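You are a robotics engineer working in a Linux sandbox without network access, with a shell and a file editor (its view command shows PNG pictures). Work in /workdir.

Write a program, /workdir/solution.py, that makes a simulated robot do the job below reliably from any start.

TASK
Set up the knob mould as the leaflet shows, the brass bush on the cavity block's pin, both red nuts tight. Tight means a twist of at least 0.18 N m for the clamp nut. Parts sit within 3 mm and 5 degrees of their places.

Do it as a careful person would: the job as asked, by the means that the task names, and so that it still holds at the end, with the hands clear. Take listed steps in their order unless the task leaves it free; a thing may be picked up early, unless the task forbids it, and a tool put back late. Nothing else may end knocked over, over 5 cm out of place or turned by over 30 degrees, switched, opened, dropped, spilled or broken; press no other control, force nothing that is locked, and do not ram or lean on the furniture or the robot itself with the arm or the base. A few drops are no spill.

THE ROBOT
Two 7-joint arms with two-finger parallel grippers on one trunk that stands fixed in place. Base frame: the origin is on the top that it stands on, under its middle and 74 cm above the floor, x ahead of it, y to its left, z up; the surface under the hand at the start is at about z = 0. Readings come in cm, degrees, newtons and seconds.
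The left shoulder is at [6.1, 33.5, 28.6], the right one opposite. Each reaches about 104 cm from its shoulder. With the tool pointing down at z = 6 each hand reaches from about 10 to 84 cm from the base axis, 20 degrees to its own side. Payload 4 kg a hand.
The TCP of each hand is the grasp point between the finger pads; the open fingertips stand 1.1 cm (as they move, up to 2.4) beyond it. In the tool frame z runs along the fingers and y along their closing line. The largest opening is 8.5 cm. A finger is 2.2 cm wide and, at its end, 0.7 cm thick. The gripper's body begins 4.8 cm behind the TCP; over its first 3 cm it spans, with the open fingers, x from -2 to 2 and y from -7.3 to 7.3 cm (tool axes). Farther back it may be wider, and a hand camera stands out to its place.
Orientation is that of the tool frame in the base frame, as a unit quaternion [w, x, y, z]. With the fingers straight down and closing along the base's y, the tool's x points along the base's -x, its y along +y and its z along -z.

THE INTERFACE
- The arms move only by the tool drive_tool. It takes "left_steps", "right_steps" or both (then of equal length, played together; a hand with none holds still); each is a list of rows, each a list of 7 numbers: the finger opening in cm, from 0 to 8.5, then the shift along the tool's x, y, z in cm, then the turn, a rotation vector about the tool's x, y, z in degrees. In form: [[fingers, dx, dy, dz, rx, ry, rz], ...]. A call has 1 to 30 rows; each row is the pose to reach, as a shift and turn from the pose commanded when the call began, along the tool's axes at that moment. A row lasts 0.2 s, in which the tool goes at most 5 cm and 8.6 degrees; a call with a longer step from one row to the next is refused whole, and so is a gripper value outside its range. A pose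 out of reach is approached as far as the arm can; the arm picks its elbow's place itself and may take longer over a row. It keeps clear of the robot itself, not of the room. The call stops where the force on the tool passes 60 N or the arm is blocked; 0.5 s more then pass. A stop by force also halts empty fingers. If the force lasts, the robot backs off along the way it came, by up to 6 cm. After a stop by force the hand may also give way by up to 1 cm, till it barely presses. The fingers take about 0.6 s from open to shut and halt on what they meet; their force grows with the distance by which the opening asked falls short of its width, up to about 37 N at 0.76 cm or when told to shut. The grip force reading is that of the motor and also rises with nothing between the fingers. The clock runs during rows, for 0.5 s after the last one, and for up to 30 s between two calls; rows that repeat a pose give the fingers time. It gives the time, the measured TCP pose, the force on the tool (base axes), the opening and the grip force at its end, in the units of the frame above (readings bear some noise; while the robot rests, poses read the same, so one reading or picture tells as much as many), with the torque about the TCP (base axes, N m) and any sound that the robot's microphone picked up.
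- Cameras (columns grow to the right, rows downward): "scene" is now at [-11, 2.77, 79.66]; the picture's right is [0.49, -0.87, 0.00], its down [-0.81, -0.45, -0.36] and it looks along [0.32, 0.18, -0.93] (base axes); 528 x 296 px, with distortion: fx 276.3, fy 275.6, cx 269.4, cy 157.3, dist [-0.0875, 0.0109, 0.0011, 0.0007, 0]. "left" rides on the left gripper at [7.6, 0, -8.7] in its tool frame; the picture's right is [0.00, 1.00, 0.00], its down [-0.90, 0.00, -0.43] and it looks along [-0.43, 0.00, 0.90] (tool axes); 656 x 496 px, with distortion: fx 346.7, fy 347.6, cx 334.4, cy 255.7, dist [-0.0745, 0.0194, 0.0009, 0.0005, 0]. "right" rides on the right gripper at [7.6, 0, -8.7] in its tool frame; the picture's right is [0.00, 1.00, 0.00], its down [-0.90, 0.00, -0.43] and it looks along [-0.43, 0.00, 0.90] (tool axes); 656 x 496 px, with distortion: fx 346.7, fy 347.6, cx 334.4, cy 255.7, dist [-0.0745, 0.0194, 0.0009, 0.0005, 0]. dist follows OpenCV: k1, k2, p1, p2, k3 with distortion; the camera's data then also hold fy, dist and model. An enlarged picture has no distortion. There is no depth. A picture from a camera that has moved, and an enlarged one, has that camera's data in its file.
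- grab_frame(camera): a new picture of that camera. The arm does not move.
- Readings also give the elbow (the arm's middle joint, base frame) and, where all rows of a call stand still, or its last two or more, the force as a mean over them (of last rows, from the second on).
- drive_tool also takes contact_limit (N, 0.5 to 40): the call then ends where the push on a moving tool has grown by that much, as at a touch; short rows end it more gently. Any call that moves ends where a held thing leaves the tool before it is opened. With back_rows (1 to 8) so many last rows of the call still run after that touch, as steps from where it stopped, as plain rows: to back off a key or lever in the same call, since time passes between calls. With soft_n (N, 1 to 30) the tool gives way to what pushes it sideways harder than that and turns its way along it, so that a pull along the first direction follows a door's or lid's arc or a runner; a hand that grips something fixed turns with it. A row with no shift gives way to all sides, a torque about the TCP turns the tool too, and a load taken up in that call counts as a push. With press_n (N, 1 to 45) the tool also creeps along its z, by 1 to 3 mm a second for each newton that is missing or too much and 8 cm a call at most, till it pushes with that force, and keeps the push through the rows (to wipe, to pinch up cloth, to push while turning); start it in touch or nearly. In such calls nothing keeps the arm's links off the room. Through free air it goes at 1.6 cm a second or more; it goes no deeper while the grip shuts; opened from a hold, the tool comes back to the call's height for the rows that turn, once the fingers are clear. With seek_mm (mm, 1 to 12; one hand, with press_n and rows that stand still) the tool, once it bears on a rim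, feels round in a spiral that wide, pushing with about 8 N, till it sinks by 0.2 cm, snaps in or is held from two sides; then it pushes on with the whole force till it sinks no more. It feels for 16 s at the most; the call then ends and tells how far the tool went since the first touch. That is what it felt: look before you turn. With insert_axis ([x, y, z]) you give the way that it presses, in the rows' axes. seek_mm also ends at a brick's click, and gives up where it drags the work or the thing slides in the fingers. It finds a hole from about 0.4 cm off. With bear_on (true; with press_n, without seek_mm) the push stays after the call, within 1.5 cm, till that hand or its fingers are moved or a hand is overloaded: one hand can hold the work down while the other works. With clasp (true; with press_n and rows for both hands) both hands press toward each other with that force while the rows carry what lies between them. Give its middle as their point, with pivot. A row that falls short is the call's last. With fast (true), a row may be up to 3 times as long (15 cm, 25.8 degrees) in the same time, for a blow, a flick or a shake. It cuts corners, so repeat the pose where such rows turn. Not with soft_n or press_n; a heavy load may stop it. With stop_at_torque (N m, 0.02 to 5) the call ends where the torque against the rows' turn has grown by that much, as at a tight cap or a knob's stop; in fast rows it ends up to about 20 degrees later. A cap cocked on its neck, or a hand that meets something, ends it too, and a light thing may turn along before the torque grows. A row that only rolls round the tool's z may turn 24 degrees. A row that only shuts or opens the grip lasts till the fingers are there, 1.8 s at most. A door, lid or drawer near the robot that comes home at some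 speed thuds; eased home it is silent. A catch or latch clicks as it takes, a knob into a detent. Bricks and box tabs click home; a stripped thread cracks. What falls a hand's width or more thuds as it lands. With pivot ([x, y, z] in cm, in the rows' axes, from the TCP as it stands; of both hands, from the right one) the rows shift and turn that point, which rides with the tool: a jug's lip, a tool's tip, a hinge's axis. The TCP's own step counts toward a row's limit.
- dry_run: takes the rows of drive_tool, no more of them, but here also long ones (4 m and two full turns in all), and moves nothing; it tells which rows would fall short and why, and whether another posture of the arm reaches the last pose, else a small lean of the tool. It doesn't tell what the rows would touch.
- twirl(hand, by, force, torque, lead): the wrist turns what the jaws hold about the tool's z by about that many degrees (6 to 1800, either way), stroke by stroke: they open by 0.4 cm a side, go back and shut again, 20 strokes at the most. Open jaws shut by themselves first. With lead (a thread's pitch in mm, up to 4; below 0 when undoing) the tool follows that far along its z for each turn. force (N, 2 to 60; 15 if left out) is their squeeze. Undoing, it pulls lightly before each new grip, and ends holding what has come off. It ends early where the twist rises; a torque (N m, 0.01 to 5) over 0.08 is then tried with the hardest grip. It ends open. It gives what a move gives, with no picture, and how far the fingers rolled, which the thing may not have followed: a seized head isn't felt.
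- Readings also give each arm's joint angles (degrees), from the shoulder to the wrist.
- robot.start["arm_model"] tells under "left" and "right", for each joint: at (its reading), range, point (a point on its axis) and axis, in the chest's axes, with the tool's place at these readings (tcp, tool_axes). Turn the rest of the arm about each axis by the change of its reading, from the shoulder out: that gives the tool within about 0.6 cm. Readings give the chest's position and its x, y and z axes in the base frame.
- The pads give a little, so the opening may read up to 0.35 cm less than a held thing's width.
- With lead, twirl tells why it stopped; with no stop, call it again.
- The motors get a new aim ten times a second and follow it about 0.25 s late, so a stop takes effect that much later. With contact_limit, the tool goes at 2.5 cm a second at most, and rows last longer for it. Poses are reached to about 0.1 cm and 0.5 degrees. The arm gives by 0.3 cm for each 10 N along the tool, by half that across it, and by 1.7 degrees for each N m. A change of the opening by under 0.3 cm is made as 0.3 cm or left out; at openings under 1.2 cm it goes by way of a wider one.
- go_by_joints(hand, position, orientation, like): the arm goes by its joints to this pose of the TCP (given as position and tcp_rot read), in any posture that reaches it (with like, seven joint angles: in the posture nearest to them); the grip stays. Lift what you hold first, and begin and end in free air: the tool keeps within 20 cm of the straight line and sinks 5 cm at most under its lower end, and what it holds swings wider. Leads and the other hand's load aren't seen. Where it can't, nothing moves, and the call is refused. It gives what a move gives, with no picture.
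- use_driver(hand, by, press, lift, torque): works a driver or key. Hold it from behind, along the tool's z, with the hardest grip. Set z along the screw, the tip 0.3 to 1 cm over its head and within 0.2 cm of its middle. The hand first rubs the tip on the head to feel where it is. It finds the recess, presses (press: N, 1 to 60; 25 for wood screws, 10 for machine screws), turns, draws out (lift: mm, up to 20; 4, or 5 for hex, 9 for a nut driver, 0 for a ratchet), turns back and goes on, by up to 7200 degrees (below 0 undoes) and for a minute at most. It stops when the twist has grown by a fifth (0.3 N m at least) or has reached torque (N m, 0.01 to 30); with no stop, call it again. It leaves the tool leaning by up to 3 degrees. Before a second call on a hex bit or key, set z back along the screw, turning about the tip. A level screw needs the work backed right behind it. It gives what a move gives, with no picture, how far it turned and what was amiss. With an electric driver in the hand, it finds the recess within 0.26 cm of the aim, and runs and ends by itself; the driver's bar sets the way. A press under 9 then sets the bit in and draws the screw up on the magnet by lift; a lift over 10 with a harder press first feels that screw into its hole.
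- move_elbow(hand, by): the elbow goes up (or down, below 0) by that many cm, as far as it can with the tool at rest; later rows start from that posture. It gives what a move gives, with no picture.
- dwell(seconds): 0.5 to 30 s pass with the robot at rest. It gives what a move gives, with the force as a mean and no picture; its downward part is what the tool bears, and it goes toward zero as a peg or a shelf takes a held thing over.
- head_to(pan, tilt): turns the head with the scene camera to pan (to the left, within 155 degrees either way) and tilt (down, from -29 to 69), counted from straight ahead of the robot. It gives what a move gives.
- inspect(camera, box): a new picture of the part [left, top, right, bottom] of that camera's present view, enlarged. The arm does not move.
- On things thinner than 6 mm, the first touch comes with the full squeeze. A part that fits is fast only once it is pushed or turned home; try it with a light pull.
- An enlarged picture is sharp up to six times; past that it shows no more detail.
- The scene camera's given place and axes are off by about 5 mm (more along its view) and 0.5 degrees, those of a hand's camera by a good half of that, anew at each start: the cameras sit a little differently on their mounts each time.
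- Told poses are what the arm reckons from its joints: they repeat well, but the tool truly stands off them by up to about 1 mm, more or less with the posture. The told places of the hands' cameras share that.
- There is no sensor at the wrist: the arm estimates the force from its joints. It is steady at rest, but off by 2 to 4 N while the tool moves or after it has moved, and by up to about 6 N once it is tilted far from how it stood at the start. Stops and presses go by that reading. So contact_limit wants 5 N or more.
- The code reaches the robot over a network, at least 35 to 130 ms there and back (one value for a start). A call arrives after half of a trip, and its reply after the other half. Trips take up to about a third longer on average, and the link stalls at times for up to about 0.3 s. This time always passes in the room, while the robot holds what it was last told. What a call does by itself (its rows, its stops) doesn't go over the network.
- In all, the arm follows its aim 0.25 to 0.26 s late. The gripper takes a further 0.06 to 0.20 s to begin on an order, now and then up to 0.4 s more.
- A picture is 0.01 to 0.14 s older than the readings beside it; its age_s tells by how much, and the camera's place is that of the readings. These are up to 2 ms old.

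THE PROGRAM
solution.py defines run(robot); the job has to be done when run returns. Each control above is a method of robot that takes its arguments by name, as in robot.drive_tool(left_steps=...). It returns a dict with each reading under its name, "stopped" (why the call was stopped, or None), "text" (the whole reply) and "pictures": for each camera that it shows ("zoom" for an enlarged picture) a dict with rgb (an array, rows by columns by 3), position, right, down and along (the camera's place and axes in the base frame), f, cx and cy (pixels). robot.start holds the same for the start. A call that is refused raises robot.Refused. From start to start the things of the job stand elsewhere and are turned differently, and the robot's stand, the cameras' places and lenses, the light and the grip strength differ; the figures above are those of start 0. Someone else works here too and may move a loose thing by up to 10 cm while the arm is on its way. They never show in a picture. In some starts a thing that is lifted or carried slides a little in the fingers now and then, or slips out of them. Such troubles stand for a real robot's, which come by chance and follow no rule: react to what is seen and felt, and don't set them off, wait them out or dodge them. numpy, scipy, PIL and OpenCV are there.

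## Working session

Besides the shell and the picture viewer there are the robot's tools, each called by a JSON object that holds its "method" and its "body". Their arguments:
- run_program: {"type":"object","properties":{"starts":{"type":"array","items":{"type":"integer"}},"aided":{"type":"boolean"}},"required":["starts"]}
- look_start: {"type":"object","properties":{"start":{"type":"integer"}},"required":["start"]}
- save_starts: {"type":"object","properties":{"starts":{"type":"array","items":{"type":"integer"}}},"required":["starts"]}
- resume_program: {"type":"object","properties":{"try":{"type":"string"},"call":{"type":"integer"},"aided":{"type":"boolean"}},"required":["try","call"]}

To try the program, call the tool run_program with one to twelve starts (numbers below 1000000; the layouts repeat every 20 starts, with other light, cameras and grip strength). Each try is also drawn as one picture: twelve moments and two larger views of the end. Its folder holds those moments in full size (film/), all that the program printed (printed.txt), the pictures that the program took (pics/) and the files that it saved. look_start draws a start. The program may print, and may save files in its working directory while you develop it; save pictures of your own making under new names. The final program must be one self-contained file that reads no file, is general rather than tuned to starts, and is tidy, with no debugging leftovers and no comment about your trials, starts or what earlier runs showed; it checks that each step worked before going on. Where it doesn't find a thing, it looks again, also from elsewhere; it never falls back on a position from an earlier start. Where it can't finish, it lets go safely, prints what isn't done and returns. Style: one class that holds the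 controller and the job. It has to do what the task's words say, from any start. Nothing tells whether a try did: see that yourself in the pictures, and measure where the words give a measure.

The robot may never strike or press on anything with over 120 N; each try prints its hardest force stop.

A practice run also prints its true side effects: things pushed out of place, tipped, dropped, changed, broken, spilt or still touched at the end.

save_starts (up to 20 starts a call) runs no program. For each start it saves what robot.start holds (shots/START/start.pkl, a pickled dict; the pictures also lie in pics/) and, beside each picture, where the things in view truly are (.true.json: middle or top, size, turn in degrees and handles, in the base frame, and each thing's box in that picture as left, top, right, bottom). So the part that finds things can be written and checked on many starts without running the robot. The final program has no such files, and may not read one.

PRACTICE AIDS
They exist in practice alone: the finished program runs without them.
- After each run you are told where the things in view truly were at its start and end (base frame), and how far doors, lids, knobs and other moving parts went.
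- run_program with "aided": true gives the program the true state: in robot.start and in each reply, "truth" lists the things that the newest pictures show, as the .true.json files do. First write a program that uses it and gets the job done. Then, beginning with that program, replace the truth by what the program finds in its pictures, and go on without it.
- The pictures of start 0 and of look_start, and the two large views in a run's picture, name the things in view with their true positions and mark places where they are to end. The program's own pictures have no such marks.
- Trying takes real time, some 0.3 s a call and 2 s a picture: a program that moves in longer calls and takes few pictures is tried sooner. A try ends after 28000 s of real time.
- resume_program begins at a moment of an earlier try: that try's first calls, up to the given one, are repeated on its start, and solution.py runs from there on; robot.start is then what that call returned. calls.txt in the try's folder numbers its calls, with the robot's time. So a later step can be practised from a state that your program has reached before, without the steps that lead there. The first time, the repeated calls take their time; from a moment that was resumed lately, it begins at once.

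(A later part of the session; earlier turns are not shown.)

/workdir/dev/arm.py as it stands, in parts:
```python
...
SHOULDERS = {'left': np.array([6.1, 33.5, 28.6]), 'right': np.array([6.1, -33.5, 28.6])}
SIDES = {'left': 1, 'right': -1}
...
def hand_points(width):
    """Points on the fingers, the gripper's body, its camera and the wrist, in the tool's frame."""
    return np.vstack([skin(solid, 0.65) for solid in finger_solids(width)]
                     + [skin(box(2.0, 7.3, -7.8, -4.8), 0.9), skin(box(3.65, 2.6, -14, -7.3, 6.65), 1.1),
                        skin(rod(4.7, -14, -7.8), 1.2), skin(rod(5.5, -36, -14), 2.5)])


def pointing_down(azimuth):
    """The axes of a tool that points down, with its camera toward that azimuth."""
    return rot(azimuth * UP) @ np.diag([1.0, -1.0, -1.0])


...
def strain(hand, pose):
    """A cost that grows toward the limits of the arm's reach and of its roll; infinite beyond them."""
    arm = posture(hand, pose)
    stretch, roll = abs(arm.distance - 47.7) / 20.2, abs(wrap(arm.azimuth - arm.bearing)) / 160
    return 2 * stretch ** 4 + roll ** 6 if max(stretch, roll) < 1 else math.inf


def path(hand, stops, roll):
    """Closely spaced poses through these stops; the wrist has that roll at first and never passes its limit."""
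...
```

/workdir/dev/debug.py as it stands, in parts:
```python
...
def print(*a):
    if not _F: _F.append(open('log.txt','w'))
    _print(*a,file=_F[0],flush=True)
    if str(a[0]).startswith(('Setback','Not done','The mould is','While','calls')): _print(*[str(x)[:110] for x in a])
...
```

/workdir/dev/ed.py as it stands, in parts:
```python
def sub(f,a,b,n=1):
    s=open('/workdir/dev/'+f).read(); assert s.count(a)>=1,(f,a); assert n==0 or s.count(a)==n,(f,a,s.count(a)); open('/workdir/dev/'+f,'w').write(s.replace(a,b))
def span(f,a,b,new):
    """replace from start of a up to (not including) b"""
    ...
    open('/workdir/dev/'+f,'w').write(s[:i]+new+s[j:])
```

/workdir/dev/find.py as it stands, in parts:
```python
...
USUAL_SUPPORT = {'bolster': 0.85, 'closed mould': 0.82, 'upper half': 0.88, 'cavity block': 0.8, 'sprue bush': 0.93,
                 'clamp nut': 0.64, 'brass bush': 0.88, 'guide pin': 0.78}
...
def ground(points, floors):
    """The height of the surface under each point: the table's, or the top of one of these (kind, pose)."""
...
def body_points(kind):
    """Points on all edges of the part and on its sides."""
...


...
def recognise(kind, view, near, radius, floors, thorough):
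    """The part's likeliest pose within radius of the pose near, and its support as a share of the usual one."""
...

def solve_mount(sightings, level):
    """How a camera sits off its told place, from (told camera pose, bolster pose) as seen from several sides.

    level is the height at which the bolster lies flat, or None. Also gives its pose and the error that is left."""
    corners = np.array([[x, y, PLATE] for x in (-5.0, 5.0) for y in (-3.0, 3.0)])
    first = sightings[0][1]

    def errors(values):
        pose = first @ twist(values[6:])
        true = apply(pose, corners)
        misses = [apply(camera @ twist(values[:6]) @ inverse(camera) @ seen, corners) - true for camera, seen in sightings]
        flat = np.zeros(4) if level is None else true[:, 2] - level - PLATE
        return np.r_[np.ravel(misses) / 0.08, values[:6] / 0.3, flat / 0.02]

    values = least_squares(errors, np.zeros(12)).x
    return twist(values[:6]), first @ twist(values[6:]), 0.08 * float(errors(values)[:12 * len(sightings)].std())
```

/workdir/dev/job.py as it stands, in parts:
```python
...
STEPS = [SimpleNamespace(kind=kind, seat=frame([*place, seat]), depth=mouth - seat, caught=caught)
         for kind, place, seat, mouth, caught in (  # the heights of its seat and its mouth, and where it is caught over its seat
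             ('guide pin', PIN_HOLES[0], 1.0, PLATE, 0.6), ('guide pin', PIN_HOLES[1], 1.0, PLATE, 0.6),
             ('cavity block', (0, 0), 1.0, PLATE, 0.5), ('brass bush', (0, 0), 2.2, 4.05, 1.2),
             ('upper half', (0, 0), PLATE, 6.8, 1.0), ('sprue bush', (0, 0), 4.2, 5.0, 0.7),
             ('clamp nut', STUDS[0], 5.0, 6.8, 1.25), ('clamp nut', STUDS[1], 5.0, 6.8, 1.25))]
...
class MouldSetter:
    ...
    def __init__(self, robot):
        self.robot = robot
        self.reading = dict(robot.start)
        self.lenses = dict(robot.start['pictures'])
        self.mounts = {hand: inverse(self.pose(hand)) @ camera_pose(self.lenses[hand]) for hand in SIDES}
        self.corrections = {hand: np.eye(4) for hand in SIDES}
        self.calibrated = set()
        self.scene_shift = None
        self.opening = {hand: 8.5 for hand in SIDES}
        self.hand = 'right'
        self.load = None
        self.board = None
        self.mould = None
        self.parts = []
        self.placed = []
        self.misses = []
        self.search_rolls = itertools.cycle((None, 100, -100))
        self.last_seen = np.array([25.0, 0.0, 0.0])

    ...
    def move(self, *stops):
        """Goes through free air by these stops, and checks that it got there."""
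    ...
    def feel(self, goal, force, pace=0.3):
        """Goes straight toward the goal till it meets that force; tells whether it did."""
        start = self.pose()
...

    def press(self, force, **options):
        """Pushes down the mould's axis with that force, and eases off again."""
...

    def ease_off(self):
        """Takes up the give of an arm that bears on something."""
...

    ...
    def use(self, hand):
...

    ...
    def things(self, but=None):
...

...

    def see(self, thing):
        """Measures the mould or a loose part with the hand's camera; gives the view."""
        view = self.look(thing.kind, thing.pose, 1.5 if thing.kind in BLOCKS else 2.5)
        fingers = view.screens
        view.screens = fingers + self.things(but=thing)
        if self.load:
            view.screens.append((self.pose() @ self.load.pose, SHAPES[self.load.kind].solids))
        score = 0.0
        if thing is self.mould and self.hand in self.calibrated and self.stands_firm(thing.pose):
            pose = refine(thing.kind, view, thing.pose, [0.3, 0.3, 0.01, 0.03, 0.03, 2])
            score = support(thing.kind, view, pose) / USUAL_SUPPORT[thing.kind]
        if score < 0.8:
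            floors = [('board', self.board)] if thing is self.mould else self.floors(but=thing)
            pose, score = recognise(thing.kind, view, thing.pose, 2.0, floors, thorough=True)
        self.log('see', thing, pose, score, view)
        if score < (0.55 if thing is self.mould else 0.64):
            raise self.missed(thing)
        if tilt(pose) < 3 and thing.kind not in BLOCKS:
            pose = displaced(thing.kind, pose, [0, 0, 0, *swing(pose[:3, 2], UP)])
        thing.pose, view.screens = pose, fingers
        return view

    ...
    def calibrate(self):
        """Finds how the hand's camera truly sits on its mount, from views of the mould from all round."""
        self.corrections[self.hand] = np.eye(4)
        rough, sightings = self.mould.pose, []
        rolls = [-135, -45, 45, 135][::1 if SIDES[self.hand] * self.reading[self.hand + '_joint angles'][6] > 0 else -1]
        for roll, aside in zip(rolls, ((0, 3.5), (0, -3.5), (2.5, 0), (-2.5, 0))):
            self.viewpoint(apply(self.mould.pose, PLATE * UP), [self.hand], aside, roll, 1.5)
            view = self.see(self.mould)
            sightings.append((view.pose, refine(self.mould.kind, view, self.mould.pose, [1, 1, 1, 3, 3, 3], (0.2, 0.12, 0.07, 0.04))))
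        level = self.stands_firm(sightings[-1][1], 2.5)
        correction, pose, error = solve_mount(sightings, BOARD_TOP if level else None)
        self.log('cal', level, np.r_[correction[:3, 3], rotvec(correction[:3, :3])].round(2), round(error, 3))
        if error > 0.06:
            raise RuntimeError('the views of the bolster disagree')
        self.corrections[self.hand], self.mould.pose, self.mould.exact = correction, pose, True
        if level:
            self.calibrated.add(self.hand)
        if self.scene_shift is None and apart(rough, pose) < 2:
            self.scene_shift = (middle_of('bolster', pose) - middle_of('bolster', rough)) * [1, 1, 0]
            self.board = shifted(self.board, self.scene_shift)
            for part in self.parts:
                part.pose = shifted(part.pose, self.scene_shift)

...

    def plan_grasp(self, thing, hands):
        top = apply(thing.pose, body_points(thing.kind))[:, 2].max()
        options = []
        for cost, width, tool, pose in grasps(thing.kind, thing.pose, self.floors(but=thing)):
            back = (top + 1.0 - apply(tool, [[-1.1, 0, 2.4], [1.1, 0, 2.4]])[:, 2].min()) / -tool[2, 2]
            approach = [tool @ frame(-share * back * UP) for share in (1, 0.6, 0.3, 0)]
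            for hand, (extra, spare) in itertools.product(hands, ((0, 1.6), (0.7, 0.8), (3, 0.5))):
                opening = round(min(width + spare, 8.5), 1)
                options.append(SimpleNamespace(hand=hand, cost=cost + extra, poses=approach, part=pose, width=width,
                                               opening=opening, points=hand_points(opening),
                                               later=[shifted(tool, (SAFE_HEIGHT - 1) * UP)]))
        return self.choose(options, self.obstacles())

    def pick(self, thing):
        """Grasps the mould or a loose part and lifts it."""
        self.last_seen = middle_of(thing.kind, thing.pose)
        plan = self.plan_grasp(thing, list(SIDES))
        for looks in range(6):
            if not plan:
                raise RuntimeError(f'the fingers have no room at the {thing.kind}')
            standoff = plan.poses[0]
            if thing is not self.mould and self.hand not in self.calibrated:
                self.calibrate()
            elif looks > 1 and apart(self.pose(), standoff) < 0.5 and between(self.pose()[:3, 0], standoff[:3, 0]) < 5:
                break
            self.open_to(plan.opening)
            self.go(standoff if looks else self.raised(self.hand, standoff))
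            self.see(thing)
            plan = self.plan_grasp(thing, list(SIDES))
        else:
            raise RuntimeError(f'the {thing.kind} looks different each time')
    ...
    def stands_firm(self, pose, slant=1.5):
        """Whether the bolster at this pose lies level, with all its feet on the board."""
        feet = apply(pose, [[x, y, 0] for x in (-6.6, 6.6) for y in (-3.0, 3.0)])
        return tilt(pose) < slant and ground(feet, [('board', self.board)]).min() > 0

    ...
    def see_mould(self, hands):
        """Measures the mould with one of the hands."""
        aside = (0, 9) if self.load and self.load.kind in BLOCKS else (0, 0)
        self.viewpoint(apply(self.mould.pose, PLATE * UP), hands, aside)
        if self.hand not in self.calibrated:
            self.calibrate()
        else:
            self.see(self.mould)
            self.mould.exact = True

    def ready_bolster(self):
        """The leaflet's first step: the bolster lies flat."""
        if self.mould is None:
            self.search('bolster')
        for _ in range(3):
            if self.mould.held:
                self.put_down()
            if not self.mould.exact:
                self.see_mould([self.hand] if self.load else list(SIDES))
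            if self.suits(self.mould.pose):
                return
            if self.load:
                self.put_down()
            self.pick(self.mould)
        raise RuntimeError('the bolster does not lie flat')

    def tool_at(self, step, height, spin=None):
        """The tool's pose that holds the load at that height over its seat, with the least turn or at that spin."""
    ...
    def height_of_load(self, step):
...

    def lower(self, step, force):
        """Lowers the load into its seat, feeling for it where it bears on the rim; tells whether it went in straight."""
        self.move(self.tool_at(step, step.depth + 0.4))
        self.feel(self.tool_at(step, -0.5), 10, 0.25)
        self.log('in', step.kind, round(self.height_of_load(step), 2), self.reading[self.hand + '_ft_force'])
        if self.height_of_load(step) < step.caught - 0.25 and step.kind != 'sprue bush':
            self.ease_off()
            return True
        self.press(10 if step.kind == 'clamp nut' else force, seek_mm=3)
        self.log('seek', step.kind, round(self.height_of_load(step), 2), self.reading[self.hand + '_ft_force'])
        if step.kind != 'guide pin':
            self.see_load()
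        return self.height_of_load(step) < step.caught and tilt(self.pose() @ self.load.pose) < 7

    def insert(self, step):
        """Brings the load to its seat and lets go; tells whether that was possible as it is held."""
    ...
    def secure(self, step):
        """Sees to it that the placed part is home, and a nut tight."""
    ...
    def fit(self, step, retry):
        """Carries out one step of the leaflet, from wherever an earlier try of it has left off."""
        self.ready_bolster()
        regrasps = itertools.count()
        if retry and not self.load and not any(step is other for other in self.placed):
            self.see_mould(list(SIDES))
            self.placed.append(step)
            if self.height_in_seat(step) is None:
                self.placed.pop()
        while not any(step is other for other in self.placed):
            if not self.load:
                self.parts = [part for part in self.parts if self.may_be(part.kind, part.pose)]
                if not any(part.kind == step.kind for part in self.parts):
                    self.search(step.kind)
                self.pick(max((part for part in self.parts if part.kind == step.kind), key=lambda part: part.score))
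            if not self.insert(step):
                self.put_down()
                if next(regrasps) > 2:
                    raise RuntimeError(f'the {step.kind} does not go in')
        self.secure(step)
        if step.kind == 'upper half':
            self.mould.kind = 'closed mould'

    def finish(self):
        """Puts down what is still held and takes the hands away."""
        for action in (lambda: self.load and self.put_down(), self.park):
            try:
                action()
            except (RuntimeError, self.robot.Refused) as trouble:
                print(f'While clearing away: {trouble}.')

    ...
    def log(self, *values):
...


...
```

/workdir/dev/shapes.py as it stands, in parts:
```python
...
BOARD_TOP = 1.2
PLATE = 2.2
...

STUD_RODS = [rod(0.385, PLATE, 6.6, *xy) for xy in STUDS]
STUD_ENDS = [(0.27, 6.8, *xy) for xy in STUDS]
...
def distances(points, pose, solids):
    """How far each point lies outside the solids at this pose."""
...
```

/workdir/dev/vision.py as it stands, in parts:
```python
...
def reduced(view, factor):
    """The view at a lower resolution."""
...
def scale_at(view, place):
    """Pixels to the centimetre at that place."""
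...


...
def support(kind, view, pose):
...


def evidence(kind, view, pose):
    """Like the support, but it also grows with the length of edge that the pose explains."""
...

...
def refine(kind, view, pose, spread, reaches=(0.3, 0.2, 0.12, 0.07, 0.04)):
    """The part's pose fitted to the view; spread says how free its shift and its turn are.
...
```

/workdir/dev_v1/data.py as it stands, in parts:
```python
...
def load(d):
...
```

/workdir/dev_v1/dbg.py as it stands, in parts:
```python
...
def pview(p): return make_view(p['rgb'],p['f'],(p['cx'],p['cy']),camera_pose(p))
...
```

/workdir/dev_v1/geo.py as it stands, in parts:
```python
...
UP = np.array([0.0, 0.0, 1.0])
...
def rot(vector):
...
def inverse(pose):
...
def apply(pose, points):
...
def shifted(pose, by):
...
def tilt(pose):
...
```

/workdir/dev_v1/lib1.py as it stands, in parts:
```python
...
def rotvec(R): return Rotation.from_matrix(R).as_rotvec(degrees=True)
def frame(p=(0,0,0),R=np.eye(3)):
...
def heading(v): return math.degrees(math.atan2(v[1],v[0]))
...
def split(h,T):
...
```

View /workdir/m0.png

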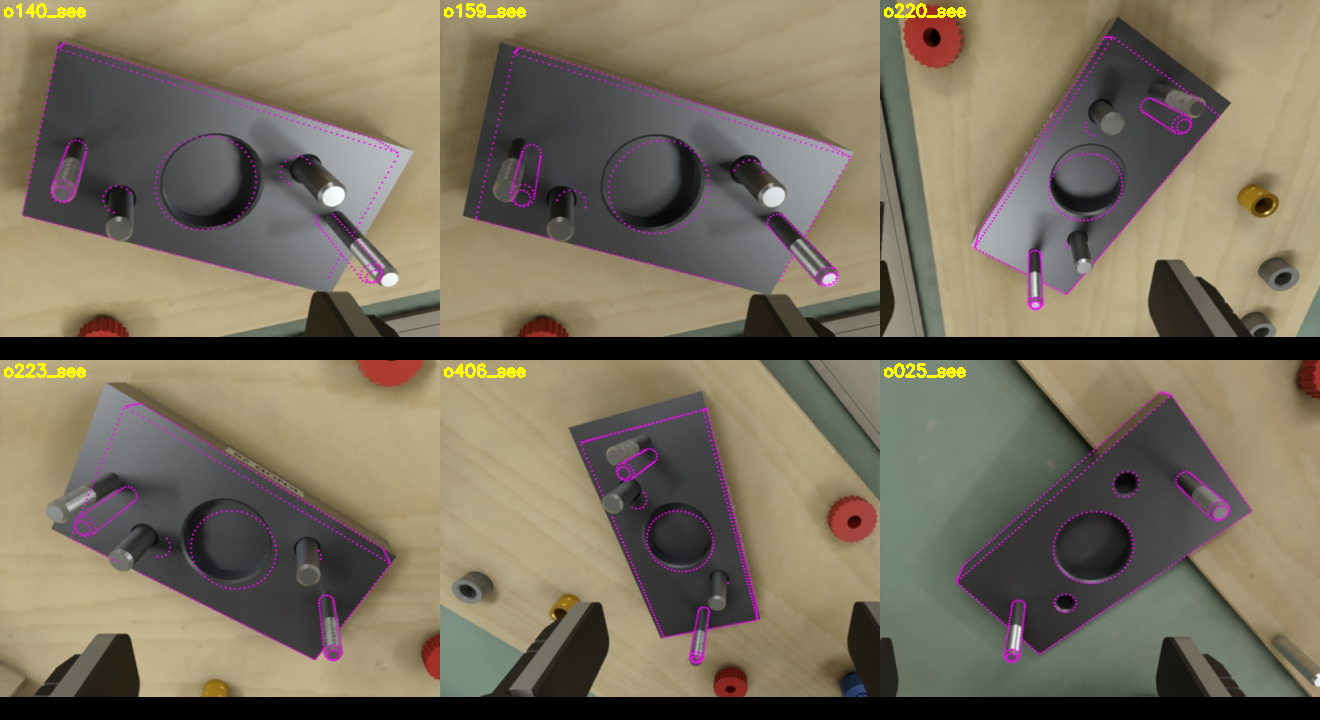

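```bash
cd /workdir; ls runs/019_start13/pics | grep -n "14[0-9]_\|22[0-3]_" | head; cat runs/019_start13/pics/$(ls runs/019_start13/pics | grep "^140_.*json" | head -1); echo; grep -n "#1[5-9][0-9] \|#20[0-9] " runs/019_start0/log.txt | cut -c1-190; echo; grep -n "#5[3-9][0-9] \|#6[0-9][0-9] " runs/019_start0/log.txt | cut -c1-170 | head -70
```

```text
71:141_zoom.json
72:141_zoom.png
73:142_zoom.json
74:142_zoom.png
75:145_zoom.json
76:145_zoom.png
141:220_zoom.json
142:220_zoom.png
143:221_zoom.json
144:221_zoom.png

45:  #151 t184 l see bolster 0.97 at [25.02 16.21  4.31] tilt 0.4 ERR [ 0.02  0.21 -0.29] tilt 0
46:  #154 t188 l see bolster 0.89 at [24.8  16.01  4.33] tilt 0.3 ERR [-0.2   0.01 -0.27] tilt 0
47:  #157 t192 l see bolster 0.92 at [24.99 15.77  4.32] tilt 0.2 ERR [-0.01 -0.23 -0.28] tilt 0
48:  #157 t192 l cal True [ 0.04 -0.13 -0.34 -0.15 -0.05 -0.07] 0.014
49:  #161 t197 l see cavity block 0.94 at [15.18 -8.69  2.  ] tilt 21.3 ERR [ 0.08  0.01 -0.1 ] tilt 21
50:  #165 t199 l see cavity block 0.93 at [15.12 -8.7   2.  ] tilt 21.4 ERR [ 0.02 -0.   -0.1 ] tilt 21
51:  #169 t205 l grip cavity block 3.97 1
52:  #171 t206 l load cavity block 0.72 d [-0.    0.05 -0.01] 0.1deg ERR [ 0.04 -0.09 -0.02] tilt 21
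53:  #174 t209 l see bolster 0.94 at [24.98 15.99  4.6 ] tilt 0.0 ERR [-0.02 -0.01 -0.  ] tilt 0
54:  #175 t209 l load cavity block 0.68 d [-0.    0.03 -0.03] 0.0deg ERR [-0.02  0.02 -0.04] tilt 0
55:  #177 t211 l load cavity block 0.64 d [-0.   -0.01 -0.01] 0.1deg ERR [ 0.03 -0.03 -0.07] tilt 0
56:   #179 stopped: stopped in row 9 (left hand): the force on the tool passed its limit at 60 N (the readings are from after the stop); the commanded pose is now the measured one
57:  #179 t215 l in cavity block 0.38 [1.2, 0.7, -2.9]
58:   #180 stopped: stopped in row 4 (left hand): the force on the tool passed its limit at 60 N (the readings are from after the stop); the commanded pose is now the measured one
59:  #181 t217 l seek cavity block 0.53 [1.3, 1.6, -4.9]
60:  #182 t217 l load cavity block 0.64 d [-0.   -0.05  0.04] 0.3deg ERR [-0.05  0.01 -0.04] tilt 1
61:  #188 t223 l see bolster 0.95 at [25.02 16.01  4.6 ] tilt 0.0 ERR [ 0.02  0.01 -0.  ] tilt 0
62:  #188 t223 l seat cavity block 0.73 local [ 0.   -0.01  0.01] 0.3deg ERR [ 0.02 -0.09 -0.03] tilt 0
64:  #200 t246 r see brass bush 1.00 at [15.35 10.05  0.8 ] tilt 90.1 ERR [ 0.05 -0.05  0.  ] tilt 90
65:  #204 t249 r see brass bush 1.02 at [15.34 10.05  0.8 ] tilt 90.1 ERR [ 0.04 -0.05  0.  ] tilt 90
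66:  #208 t256 r grip brass bush 1.59 1

163:  #536 t794 l see clamp nut 0.96 at [29.37  0.25  1.9 ] tilt 0.2 ERR [-0.03 -0.05  0.  ] tilt 0
164:  #540 t796 l see clamp nut 0.91 at [29.36  0.28  1.9 ] tilt 0.1 ERR [-0.04 -0.02  0.  ] tilt 0
165:  #544 t801 l grip clamp nut 2.67 0
166:  #546 t803 l load clamp nut 0.45 d [-0.    0.03 -0.02] 0.1deg ERR [-0.06 -0.05  0.03] tilt 0
167:  #550 t808 l load clamp nut 0.42 d [ 0.   -0.01  0.04] 0.1deg ERR [-0.07 -0.    0.01] tilt 0
168:  #560 t816 l see clamp nut 0.96 at [29.41  0.18  1.9 ] tilt 0.2 ERR [ 0.01 -0.02  0.  ] tilt 0
169:  #564 t818 l see clamp nut 0.93 at [29.39  0.19  1.9 ] tilt 0.2 ERR [-0.01 -0.01  0.  ] tilt 0
170:  #568 t823 l grip clamp nut 2.67 0
171:  #570 t824 l load clamp nut 0.47 d [-0.    0.03  0.07] 0.7deg ERR [-0.02  0.03 -0.1 ] tilt 0
172:  #574 t828 l load clamp nut 0.44 d [-0.   -0.   -0.01] 0.7deg ERR [-0.04  0.01 -0.09] tilt 1
173:  #584 t838 l see clamp nut 0.93 at [29.37  0.3   1.9 ] tilt 0.1 ERR [-0.03 -0.    0.  ] tilt 0
174:  #588 t840 l see clamp nut 0.93 at [29.35  0.3   1.9 ] tilt 0.1 ERR [-0.05  0.    0.  ] tilt 0
175:  #592 t845 l grip clamp nut 2.67 0
176:  #594 t846 l load clamp nut 0.43 d [-0.    0.03 -0.  ] 0.1deg ERR [ 0.    0.01 -0.01] tilt 0
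177:  #598 t850 l load clamp nut 0.42 d [-0.   -0.    0.01] 0.1deg ERR [-0.03 -0.01  0.01] tilt 0
179:  #618 survey cl[25.1, 16.1]/1.00/t0 cl[29.7, 0.4]/1.48/t0
180:  #624 t879 r see closed mould 0.92 at [25.12 16.08  4.61] tilt 0.4 ERR [0.12 0.08 0.01] tilt 0
181:  #627 t881 r see closed mould 0.95 at [25.12 16.06  4.61] tilt 0.4 ERR [0.12 0.06 0.01] tilt 0
182:  #627 t881 r seat clamp nut 0.14 local [ 0.   -0.    0.51] 0.1deg ERR [-11.08  -0.44   0.52] tilt 0
183:  #630 t884 r see closed mould 0.99 at [25.13 16.05  4.61] tilt 0.4 ERR [0.13 0.05 0.01] tilt 0
184:  #630 t884 r seat clamp nut 0.05 local [ 0.   -0.    1.54] 0.1deg ERR [-11.07  -0.44   1.54] tilt 0
185:  #634 t890 r see closed mould 1.03 at [25.15 16.06  4.61] tilt 0.4 ERR [0.15 0.06 0.01] tilt 0
186:  #634 t890 r seat clamp nut 0.01 local [ 0.   -0.    0.15] 0.0deg ERR [-11.05  -0.45   0.16] tilt 0
187:  #639 t894 r see clamp nut 1.04 at [29.43  0.34  1.9 ] tilt 0.3 ERR [ 0.03 -0.06  0.  ] tilt 0
188:  #643 t895 r see clamp nut 1.03 at [29.41  0.35  1.9 ] tilt 0.1 ERR [ 0.01 -0.05  0.  ] tilt 0
189:  #647 t900 r grip clamp nut 2.73 0
190:  #649 t901 r load clamp nut 0.44 d [-0.   -0.02  0.01] 0.7deg ERR [ 0.05  0.02 -0.02] tilt 0
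191:  #652 t904 r see closed mould 1.06 at [25.09 16.07  4.61] tilt 0.4 ERR [0.09 0.07 0.01] tilt 0
192:  #653 t904 r load clamp nut 0.45 d [-0.    0.03  0.  ] 0.9deg ERR [-0.02  0.06 -0.07] tilt 1
193:  #655 t905 r load clamp nut 0.44 d [-0.   -0.02 -0.04] 0.1deg ERR [0.02 0.   0.01] tilt 2
194:  #657 t909 r in clamp nut 0.75 [0.7, -0.1, 0.4]
195:  #662 t913 r see closed mould 1.01 at [25.1  16.07  4.61] tilt 0.4 ERR [ 0.1  -0.03  0.01] tilt 0
196:  #662 t913 r seat clamp nut 0.79 local [0.   0.   0.75] 0.5deg ERR [ 0.11  0.08 -0.04] tilt 0
197:  #667 t978 r twirl [19.51 15.84  9.58] ['stops so far: 2, the hardest at 60 N', 'fingers rolled: 830.0', 'strokes: 6']
198:  #668 t1050 r twirl [19.47 15.82  9.26] ['stops so far: 2, the hardest at 60 N', 'fingers rolled: 900.0', 'strokes: 6']
199:   #669 stopped: the twist at the wrist rose to the torque asked for
200:  #669 t1109 r twirl [19.43 15.83  9.19] ['stops so far: 2, the hardest at 60 N', 'fingers rolled: 425.0', 'strokes: 6', 'stopped: the twist at the wrist rose to the 
201:  #673 t1112 r see closed mould 0.94 at [25.1  16.07  4.61] tilt 0.4 ERR [ 0.1  -0.03  0.01] tilt 0
202:  #673 t1112 r seat clamp nut 0.82 local [0.   0.   0.13] 0.1deg ERR [0.1  0.09 0.14] tilt 0cat: runs/019_start13/pics/: Is a directory
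```

```bash
cd /workdir; grep -n "#2[3-8][0-9] " runs/019_start4/log.txt | cut -c1-190; cat dev/dbg.py dev/t3.py dev/data.py
```

```text
66:  #230 t278 r see bolster 1.00 at [23.78  9.78  4.6 ] tilt 0.0 ERR [-0.02 -0.02  0.  ] tilt 0
67:  #230 t278 r seat guide pin 0.83 local [0.01 0.   0.05] 0.2deg ERR [ 0.   -0.05 -0.01] tilt 0
69:  #235 t282 r see cavity block 1.02 at [15.34  9.17  2.26] tilt 34.7 ERR [ 0.14 -0.03 -0.04] tilt 35
70:  #239 t284 r see cavity block 1.00 at [15.32  9.15  2.27] tilt 34.7 ERR [ 0.12 -0.05 -0.03] tilt 35
71:  #243 t290 r grip cavity block 3.95 16
72:  #245 t291 r load cavity block 0.79 d [-0.    0.01  0.02] 0.2deg ERR [ 0.1  -0.07 -0.09] tilt 35
73:  #248 t296 r see bolster 1.03 at [23.76  9.83  4.6 ] tilt 0.0 ERR [-0.04  0.03  0.  ] tilt 0
74:  #249 t296 r load cavity block 0.76 d [-0.   -0.01 -0.2 ] 0.0deg ERR [ 0.04 -0.07  0.07] tilt 0
75:  #251 t297 r load cavity block 0.75 d [-0.   -0.02  0.07] 0.0deg ERR [-0.02 -0.13  0.  ] tilt 0
76:  #253 t301 r in cavity block 0.57 [-2.0, -2.6, 0.1]
77:   #254 stopped: stopped in row 20 (right hand): it sank and bears again, or is held from two sides; the commanded pose is now the measured one
78:  #255 t318 r seek cavity block 0.59 [-0.7, 0.3, -0.3]
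79:  #256 t318 r load cavity block 0.68 d [-0.    0.02 -0.19] 10.5deg ERR [ 0.   -0.17  0.04] tilt 14
80:  #258 t319 r see bolster 1.02 at [23.75  9.81  4.6 ] tilt 0.0 ERR [-0.05  0.01  0.  ] tilt 0
81:  #259 t319 r load cavity block 0.74 d [-0.    0.02 -0.05] 0.3deg ERR [ 0.02 -0.11  0.04] tilt 14
82:  #261 t321 r load cavity block 0.71 d [-0.   -0.01  0.01] 0.1deg ERR [ 0.06 -0.13  0.07] tilt 1
83:  #263 t324 r in cavity block 1.02 [-1.4, -0.5, -2.0]
84:   #264 stopped: stopped in row 20 (right hand): it sank and bears again, or is held from two sides; the commanded pose is now the measured one
85:  #265 t330 r seek cavity block 0.42 [-0.7, 1.2, -2.0]
86:  #266 t330 r load cavity block 0.73 d [-0.   -0.01  0.  ] 6.4deg ERR [ 0.04 -0.05 -0.01] tilt 6
87:  #270 t334 r see bolster 0.93 at [23.79  9.82  4.6 ] tilt 0.0 ERR [-0.01  0.02  0.  ] tilt 0
88:  #270 t334 r seat cavity block 0.79 local [ 0.   -0.01  0.02] 0.3deg ERR [-0.01 -0.08 -0.  ] tilt 0
90:  #275 t338 r see brass bush 1.05 at [21.25 -2.68  1.95] tilt 0.2 ERR [ 0.05 -0.08 -0.05] tilt 0
91:  #279 t340 r see brass bush 1.04 at [21.2  -2.67  1.95] tilt 0.2 ERR [ 0.   -0.07 -0.05] tilt 0
92:  #283 t344 r grip brass bush 1.6 0
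93:  #285 t346 r load brass bush 0.85 d [-0.   -0.03  0.01] 0.1deg ERR [-0.02 -0.06  0.03] tilt 0
94:  #288 t348 r see bolster 1.04 at [23.78  9.8   4.6 ] tilt 0.0 ERR [-0.02 -0.    0.  ] tilt 0
95:  #289 t348 r load brass bush 0.85 d [ 0.    0.04 -0.01] 0.1deg ERR [-0.01 -0.    0.  ] tilt 0
from vision import *
def pview(p): return make_view(p['rgb'],p['f'],(p['cx'],p['cy']),camera_pose(p))
def draw(view,items,img=None):
    img=view.rgb.copy() if img is None else img
    for kind,pose in items:
        _,at,_,_=seen_edges(kind,view,inverse(view.pose)@pose)
        for a in at: cv2.circle(img,(int(a[0]*16),int(a[1]*16)),14,(0,255,255) if kind!='guide pin' else (255,0,255),-1,cv2.LINE_AA,4)
    return img
def sheet(imgs,out,cols=3,w=528):
    ims=[cv2.resize(i,(w,int(i.shape[0]*w/i.shape[1])),interpolation=cv2.INTER_AREA) for i in imgs]
    h=max(i.shape[0] for i in ims); W=np.zeros((h*((len(ims)+cols-1)//cols),w*cols,3),np.uint8)
    for k,i in enumerate(ims): W[(k//cols)*h:(k//cols)*h+i.shape[0],(k%cols)*w:(k%cols+1)*w]=i
    cv2.imwrite(out,W[:,:,::-1])
NAME={'mould bolster':'bolster','upper mould half':'upper half','mould kit board':'board'}
def tpose(t):
    R=rot([0,0,t['yaw']+(90 if 'board' in t['name'] else 0)]); z=t['centre'][2]-t['size'][2]/2
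    if t['tilt']==0: z=0 if z<0.6 else 1.2
    return frame([*t['centre'][:2],z],R)
from dbg import *; from data import *; from find import *
import time,sys
AREA=(0,56,-52,52)
C=pickle.load(open('cal0.pkl','rb'))
KIT={'bolster':1,'upper half':1,'cavity block':1,'sprue bush':1,'clamp nut':2,'brass bush':1,'guide pin':3}
for i,d in enumerate(DIRS):
    if len(sys.argv)>1 and str(i) not in sys.argv[1:]: continue
    I=load(d); t0=time.time()
    v=plan_view([e['pic'] for e in I['log'] if e['tag']=='tile'],AREA,14)
    B=find_board(v,AREA)
    floors=[('board',B)]; covers=[(B,FIXTURES+[LABEL]),(np.eye(4),TRUNK),(B,[box(20,60,0,.1,36.5)])]
    v.screens=[(np.eye(4),TRUNK)]
    F=find_parts(v,AREA,KIT,floors,covers,lambda k,p:apply(inverse(B),p[:3,3])[0]<16.5)
    sh=(middle_of('bolster',C[i,'left'][1])-middle_of('bolster',F[0].pose))*[1,1,0]
    t=[t for t in I['truth'] if 'board' in t['name']][0]
    o='%s B%s '%(sh[:2].round(1),(B[:2,3]+sh[:2]-t['centre'][:2]).round(1))
    for f in F:
        k,P=f.kind,f.pose
        tr=[t for t in I['truth'] if NAME.get(t['name'],t['name'])==k]
        m=middle_of(k,P)+sh; t=min(tr,key=lambda t:np.linalg.norm(t['centre']-m)); e=np.linalg.norm((t['centre']-m)[:2])
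        o+=' %s %.2f/%.1f'%(k[:2],f.score,e)+('' if abs(tilt(P)-t['tilt'])<4 else '!t%d/%d'%(tilt(P),t['tilt']))
    print(i,o,'%.0fs'%(time.time()-t0))
import glob,pickle,json,numpy as np,cv2
def load(d):
    I=pickle.load(open(d+'/index.pkl','rb'))
    F=sorted(glob.glob(d+'/pics/*_zoom.png'))
    assert len(F)==len(I['log']),(d,len(F),len(I['log']))
    for f,e in zip(F,I['log']):
        p=json.load(open(f[:-4]+'.json')); p={k:(np.array(v) if isinstance(v,list) else v) for k,v in p.items()}
        p['rgb']=cv2.imread(f)[:,:,::-1].copy(); e['pic']=p; e['file']=f
    return I
DIRS=sorted(glob.glob('/workdir/runs/008_*')+glob.glob('/workdir/runs/009_*')+glob.glob('/workdir/runs/010_*'),key=lambda d:int(d.split('start')[1])%20)
```

```bash
cd /workdir; ls runs/019_start13/pics | sed -n 40,90p | tr '\n' ' '; grep -n "inspect" runs/019_start13/calls.txt | sed -n 28,45p | cut -c1-120
```

```text
059_zoom.png 064_zoom.json 064_zoom.png 076_zoom.json 076_zoom.png 079_zoom.json 079_zoom.png 083_zoom.json 083_zoom.png 086_zoom.json 086_zoom.png 092_zoom.json 092_zoom.png 096_zoom.json 096_zoom.png 104_zoom.json 104_zoom.png 107_zoom.json 107_zoom.png 108_zoom.json 108_zoom.png 110_zoom.json 110_zoom.png 121_zoom.json 121_zoom.png 127_zoom.json 127_zoom.png 131_zoom.json 131_zoom.png 138_zoom.json 138_zoom.png 141_zoom.json 141_zoom.png 142_zoom.json 142_zoom.png 145_zoom.json 145_zoom.png 152_zoom.json 152_zoom.png 164_zoom.json 164_zoom.png 170_scene.json 170_scene.png 171_zoom.json 171_zoom.png 172_zoom.json 172_zoom.png 173_zoom.json 173_zoom.png 174_zoom.json 174_zoom.png 102:102 150.9 s inspect
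107:107 156.0 s inspect
111:111 158.2 s inspect
117:117 166.2 s inspect
120:120 169.6 s inspect
121:121 169.8 s inspect
123:123 171.1 s inspect
130:130 179.4 s inspect
140:140 198.2 s inspect
146:146 204.2 s inspect
147:147 204.3 s inspect
148:148 204.4 s inspect
149:149 204.6 s inspect
150:150 204.7 s inspect
151:151 204.8 s inspect
152:152 204.9 s inspect
153:153 205.1 s inspect
154:154 205.2 s inspect
```

```bash
cd /workdir/dev; cat > t5.py <<'EOF'
from dbg import *; from find import *
import json,glob,time
def loadpic(f):
    p=json.load(open(f[:-4]+'.json')); p={k:(np.array(v) if isinstance(v,list) else v) for k,v in p.items()}
    p['rgb']=cv2.imread(f)[:,:,::-1].copy(); return p
def pics_of(run):
    d=glob.glob('/workdir/runs/%s*'%run)[0]
    calls=[int(l.split()[0]) for l in open(d+'/calls.txt') if 'inspect' in l]
    return dict(zip(calls,sorted(glob.glob(d+'/pics/*_zoom.png'))))
if __name__=='__main__':
    P=pics_of('019_start13')
    true=frame([35.9,-6,1.2],rot(58*UP)); board=frame([31.9,-11.9,0])
    for c in (140,159,220,223,406):
        v=pview(loadpic(P[c])); v=reduced(v,60/scale_at(v,true[:3,3]))
        best=max((refine('bolster',reduced(v,8/scale_at(v,true[:3,3])),shifted(true,dz*UP),[1,1,1,3,3,3],(0.6,0.45,0.3,0.2)) for dz in (0,.5,1,1.5)),key=lambda p:evidence('bolster',v,p))
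        best=refine('bolster',v,best,[1,1,1,3,3,3])
        print(c,(best[:3,3]-true[:3,3]).round(2),round(tilt(best),1),round(support('bolster',v,best),2),(inverse(v.pose)[:3,:3]@(best[:3,3]-true[:3,3])).round(2))
        t=time.time(); p,s=recognise('bolster',v,true,2.0,[('board',board)],True); print('   ',(p[:3,3]-true[:3,3]).round(2),round(s,2),round(time.time()-t,1))
EOF
python3 t5.py
```

```text
140 [-0.73 -0.14  1.04] 0.2 0.84 [-0.32 -0.15 -1.23]
    [-0.48 -0.38  0.41] 0.5 0.0
159 [-0.67 -0.14  1.  ] 0.1 0.83 [-0.3  -0.12 -1.16]
    [-0.13  0.11  0.36] 0.49 0.0
220 [ 0.09 -0.6   1.01] 0.2 0.85 [-0.09 -0.1  -1.17]
    [0.01 0.21 0.13] 0.52 0.0
223 [0.44 0.2  1.03] 0.3 0.83 [-0.2   0.04 -1.12]
    [-0.54  0.14 -0.2 ] 0.46 0.0
406 [0.14 0.49 1.02] 0.2 0.75 [-0.27  0.04 -1.11]
    [-0.5   0.01  0.06] 0.34 0.0
```

```bash
cd /workdir; cat dev/ed.py; cat > /tmp/e1.py <<'EOF'
import sys; sys.path.insert(0,'dev'); from ed import *
J='dev/job.py'; F='dev/find.py'; S='dev/shapes.py'
sub(S,"STUD_RODS = [","FEET = [[x, y, 0] for x in (-6.6, 6.6) for y in (-3.0, 3.0)]\nSTUD_RODS = [")
sub(F,'''def solve_mount(sightings, level):
    """How a camera sits off its told place, from (told camera pose, bolster pose) as seen from several sides.

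    level is the height at which the bolster lies flat, or None. Also gives its pose and the error that is left."""''',
'''def solve_mount(sightings, level, firm):
    """How a camera sits off its assumed place, from (camera pose, bolster pose) as seen from several sides.

    The bolster rests on that level, if firm with all its feet. Also gives its pose and the error that is left."""''')
sub(F,'''        flat = np.zeros(4) if level is None else true[:, 2] - level - PLATE
        return np.r_[np.ravel(misses) / 0.08, values[:6] / 0.3, flat / 0.02]''',
'''        gaps = apply(pose, FEET)[:, 2] - level
        return np.r_[np.ravel(misses) / 0.08, values[:6] / 0.4, gaps / 0.02 if firm else gaps.min() / 0.1]''')
sub(J,"        self.calibrated = set()\n","        self.calibration = {hand: None for hand in SIDES}\n")
span(J,"        score = 0.0\n        if thing is self.mould and self.hand in self.calibrated","        self.log('see', thing",
'''        pose, score = self.level_fit(thing, view, thing.pose, 0.0)
        floors = [('board', self.board)] if thing is self.mould else self.floors(but=thing)
        for depth_error in (0,) if self.calibration[self.hand] else (0, 1, -1):
            if score < 0.8:
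                moved = SimpleNamespace(**{**vars(view), 'pose': view.pose @ frame(depth_error * UP)})
                found, share = recognise(thing.kind, moved, thing.pose, 2.0, floors, thorough=True)
                if share > score:
                    pose, score = self.level_fit(thing, view, view.pose @ inverse(moved.pose) @ found, share)
''')
sub(J,'''    def see(self, thing):''','''    def level_fit(self, thing, view, pose, score):
        """Betters the pose and score of a mould that lies flat on the board; leaves those of other things."""
        if thing is self.mould and self.calibration[self.hand] == 'exact' and self.stands_firm(pose):
            level = frame([*pose[:2, 3], BOARD_TOP], rot(heading(pose[:3, 0]) * UP))
            pose = refine(thing.kind, view, level, [0.3, 0.3, 0.01, 0.03, 0.03, 2])
            score = support(thing.kind, view, pose) / USUAL_SUPPORT[thing.kind]
        return pose, score

    def see(self, thing):''')
sub(J,"        self.corrections[self.hand] = np.eye(4)\n        rough,","        self.calibration[self.hand] = None\n        rough,")
span(J,"        level = self.stands_firm(sightings[-1][1], 2.5)","        if self.scene_shift is None and",
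'''        last = sightings[-1][1]
        firm, under = self.stands_firm(last, 2.5), ground(apply(last, FEET), [('board', self.board)])
        correction, pose, error = solve_mount(sightings, under.max() if tilt(last) < 2.5 else under.min(), firm)
        self.log('cal', firm, np.r_[correction[:3, 3], rotvec(correction[:3, :3])].round(2), round(error, 3))
        if error > 0.06:
            raise RuntimeError('the views of the bolster disagree')
        self.corrections[self.hand] = self.corrections[self.hand] @ correction
        self.calibration[self.hand] = 'exact' if firm else 'rough'
        self.mould.pose, self.mould.exact = pose, True
''')
sub(J,"            if thing is not self.mould and self.hand not in self.calibrated:\n",
      "            if self.calibration[self.hand] not in ('exact', 'rough' if thing is self.mould else 'exact'):\n")
sub(J,"        if self.hand not in self.calibrated:\n            self.calibrate()","        if self.calibration[self.hand] != 'exact':\n            self.calibrate()")
sub(J,'''        feet = apply(pose, [[x, y, 0] for x in (-6.6, 6.6) for y in (-3.0, 3.0)])
        return tilt(pose) < slant and ground(feet, [('board', self.board)]).min() > 0''',
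'''        return tilt(pose) < slant and ground(apply(pose, FEET), [('board', self.board)]).min() > 0''')
# hand choice by the seat
sub(J,'''    def plan_grasp(self, thing, hands):
        top = apply(thing.pose, body_points(thing.kind))[:, 2].max()
''','''    def plan_grasp(self, thing, goal):
        """The best way to grasp the thing, rather with a hand that also reaches the goal."""
        top = apply(thing.pose, body_points(thing.kind))[:, 2].max()
        onward = {hand: min(strain(hand, frame(goal + 2 * UP, pointing_down(heading(goal - SHOULDERS[hand])))), 8)
                  for hand in SIDES}
''')
sub(J,"itertools.product(hands, ((0, 1.6), (0.7, 0.8), (3, 0.5))):","itertools.product(SIDES, ((0, 1.6), (0.7, 0.8), (3, 0.5))):")
sub(J,'''SimpleNamespace(hand=hand, cost=cost + extra, poses=approach, part=pose, width=width,
                                               opening=opening, points=hand_points(opening),''',
'''SimpleNamespace(hand=hand, cost=cost + extra + onward[hand], poses=approach, part=pose,
                                               width=width, opening=opening, points=hand_points(opening),''')
sub(J,'''    def pick(self, thing):
        """Grasps the mould or a loose part and lifts it."""''','''    def pick(self, thing, goal):
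        """Grasps the mould or a loose part that is to go to the goal, and lifts it."""''')
s=open(J).read().replace("self.plan_grasp(thing, list(SIDES))","self.plan_grasp(thing, goal)"); open(J,'w').write(s)
sub(J,"            self.pick(self.mould)\n","            self.pick(self.mould, self.board[:3, 3])\n")
sub(J,'''                self.pick(max((part for part in self.parts if part.kind == step.kind), key=lambda part: part.score))
''','''                part = max((part for part in self.parts if part.kind == step.kind), key=lambda part: part.score)
                self.pick(part, (self.mould.pose @ step.seat)[:3, 3])
''')
# fingers stay off the mould
span(J,"        self.move(self.tool_at(step, step.depth + 0.4))","        self.press(10 if step.kind",
'''        fingers, mould = hand_points(self.load.width), self.things()
        deepest = next((height + 0.05 for height in np.arange(step.depth, -0.5, -0.05) if any(
            distances(apply(self.tool_at(step, height), fingers), *thing).min() < 0.08 for thing in mould)), -0.5)
        self.move(self.tool_at(step, step.depth + 0.4))
        touched = self.feel(self.tool_at(step, deepest), 10, 0.25)
        height = self.height_of_load(step)
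        self.log('in', step.kind, round(height, 2), self.reading[self.hand + '_ft_force'], round(deepest, 2), bool(touched))
        free = not touched and height < min(deepest + 0.15, step.depth - 0.45)
        if (height < step.caught - 0.25 or free) and step.kind != 'sprue bush':
            self.ease_off()
            return True
''')
open(J,'a').write('')
EOF
python3 /tmp/e1.py; grep -n "calibrated" dev/job.py; grep -n "over_seat" -A3 dev/job.py | head -40
```

```text
def sub(f,a,b,n=1):
    s=open('/workdir/dev/'+f).read(); assert s.count(a)>=1,(f,a); assert n==0 or s.count(a)==n,(f,a,s.count(a)); open('/workdir/dev/'+f,'w').write(s.replace(a,b))
def span(f,a,b,new):
    """replace from start of a up to (not including) b"""
    s=open('/workdir/dev/'+f).read(); assert s.count(a)==1,(f,a,s.count(a)); i=s.index(a); j=len(s) if b is None else s.index(b,i+1)
    open('/workdir/dev/'+f,'w').write(s[:i]+new+s[j:])
29:        self.calibrated = set()
361:        if thing is self.mould and self.hand in self.calibrated and self.stands_firm(thing.pose):
403:            self.calibrated.add(self.hand)
456:            if thing is not self.mould and self.hand not in self.calibrated:
546:        if self.hand not in self.calibrated:
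644:    def over_seat(self, step, height, opening):
645-        """Takes the hand along the seat's axis till its fingertips are that high over the seat."""
646-        options = []
647-        for spin in range(0, 360, 15):
--
660:        self.over_seat(step, proud + size(step.kind)[1] + 0.4, 1.25 if step.kind == 'brass bush' else 0.0)
661-        self.press(45)
662-        self.rise()
663-
--
667:        self.over_seat(step, proud + height + fingertip(width) - fingertip(4.0) + 0.05, 4.0)
668-        for _ in range(5):
669-            self.reading.update(self.robot.twirl(hand=self.hand, by=1440, force=15, torque=NUT_TORQUE, lead=NUT_LEAD))
670-            self.log('twirl', self.reading['text'])Traceback (most recent call last):
  File "/tmp/e1.py", line 3, in <module>
    sub(S,"STUD_RODS = [","FEET = [[x, y, 0] for x in (-6.6, 6.6) for y in (-3.0, 3.0)]\nSTUD_RODS = [")
    ~~~^^^^^^^^^^^^^^^^^^^^^^^^^^^^^^^^^^^^^^^^^^^^^^^^^^^^^^^^^^^^^^^^^^^^^^^^^^^^^^^^^^^^^^^^^^^^^^^^^
  File "/workdir/dev/ed.py", line 2, in sub
    s=open('/workdir/dev/'+f).read(); assert s.count(a)>=1,(f,a); assert n==0 or s.count(a)==n,(f,a,s.count(a)); open('/workdir/dev/'+f,'w').write(s.replace(a,b))
      ~~~~^^^^^^^^^^^^^^^^^^^
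FileNotFoundError: [Errno 2] No such file or directory: '/workdir/dev/dev/shapes.py'
```

```bash
cd /workdir; sed -i "s#J='dev/job.py'; F='dev/find.py'; S='dev/shapes.py'#J='job.py'; F='find.py'; S='shapes.py'#; s#s=open(J).read()#s=open('dev/'+J).read()#; s#open(J,'w').write(s)#open('dev/'+J,'w').write(s)#; /open(J,'a')/d" /tmp/e1.py; python3 /tmp/e1.py
cat > /tmp/e2.py <<'EOF'
import sys; sys.path.insert(0,'dev'); from ed import *
J='job.py'
sub(J,'''        self.press(45)
''','''        self.feel(shifted(self.pose(), -0.9 * UP), 8, 0.15)
        self.press(45)
''')
sub(J,'''            self.mould.kind = 'closed mould'
''','''            self.mould.kind = 'closed mould'

    def retighten(self):
        """Tries the first nut again, which the second may have relieved."""
        step = STEPS[-2]
        hand = min(SIDES, key=lambda hand: self.strain_at(hand, (self.mould.pose @ step.seat)[:3, 3]) + (hand != self.hand))
        self.use(hand)
        self.secure(step)
''')
EOF
grep -n "calibrated" dev/job.py; sed -n '/def pick/,/def release/p' dev/job.py
```

```text
    def pick(self, thing, goal):
        """Grasps the mould or a loose part that is to go to the goal, and lifts it."""
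        self.last_seen = middle_of(thing.kind, thing.pose)
        plan = self.plan_grasp(thing, goal)
        for looks in range(6):
            if not plan:
                raise RuntimeError(f'the fingers have no room at the {thing.kind}')
            standoff = plan.poses[0]
            if self.calibration[self.hand] not in ('exact', 'rough' if thing is self.mould else 'exact'):
                self.calibrate()
            elif looks > 1 and apart(self.pose(), standoff) < 0.5 and between(self.pose()[:3, 0], standoff[:3, 0]) < 5:
                break
            self.open_to(plan.opening)
            self.go(standoff if looks else self.raised(self.hand, standoff))
            self.see(thing)
            plan = self.plan_grasp(thing, goal)
        else:
            raise RuntimeError(f'the {thing.kind} looks different each time')
        self.open_to(plan.opening)
        self.move(plan.poses[0])
        if self.feel(plan.poses[-1], 8) and apart(self.pose(), plan.poses[-1]) > 0.3:
            self.follow(self.path_through(self.hand, [plan.poses[0]]))
            raise self.missed(thing)
        self.open_to(0.0)
        self.log('grip', thing.kind, self.width(), round(between(self.pose()[:3, 2], -UP)))
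        if abs(self.width() - plan.width) > 0.3:
            self.open_to(plan.opening)
            raise self.missed(thing)
        pose = inverse(self.pose()) @ plan.part
        self.load = SimpleNamespace(kind=thing.kind, pose=shifted(pose, [0, -middle_of(thing.kind, pose)[1], 0]),
                                    width=plan.width, opening=round(min(plan.width + 1.2, 8.5), 1), slid=0.0,
                                    upright=max(between(self.pose()[:3, 2], -UP), tilt(plan.part)) < 5)
        self.mould.held = thing is self.mould
        self.parts = [part for part in self.parts if part is not thing]
        self.rise()
        self.see_load()

    def release(self):
```

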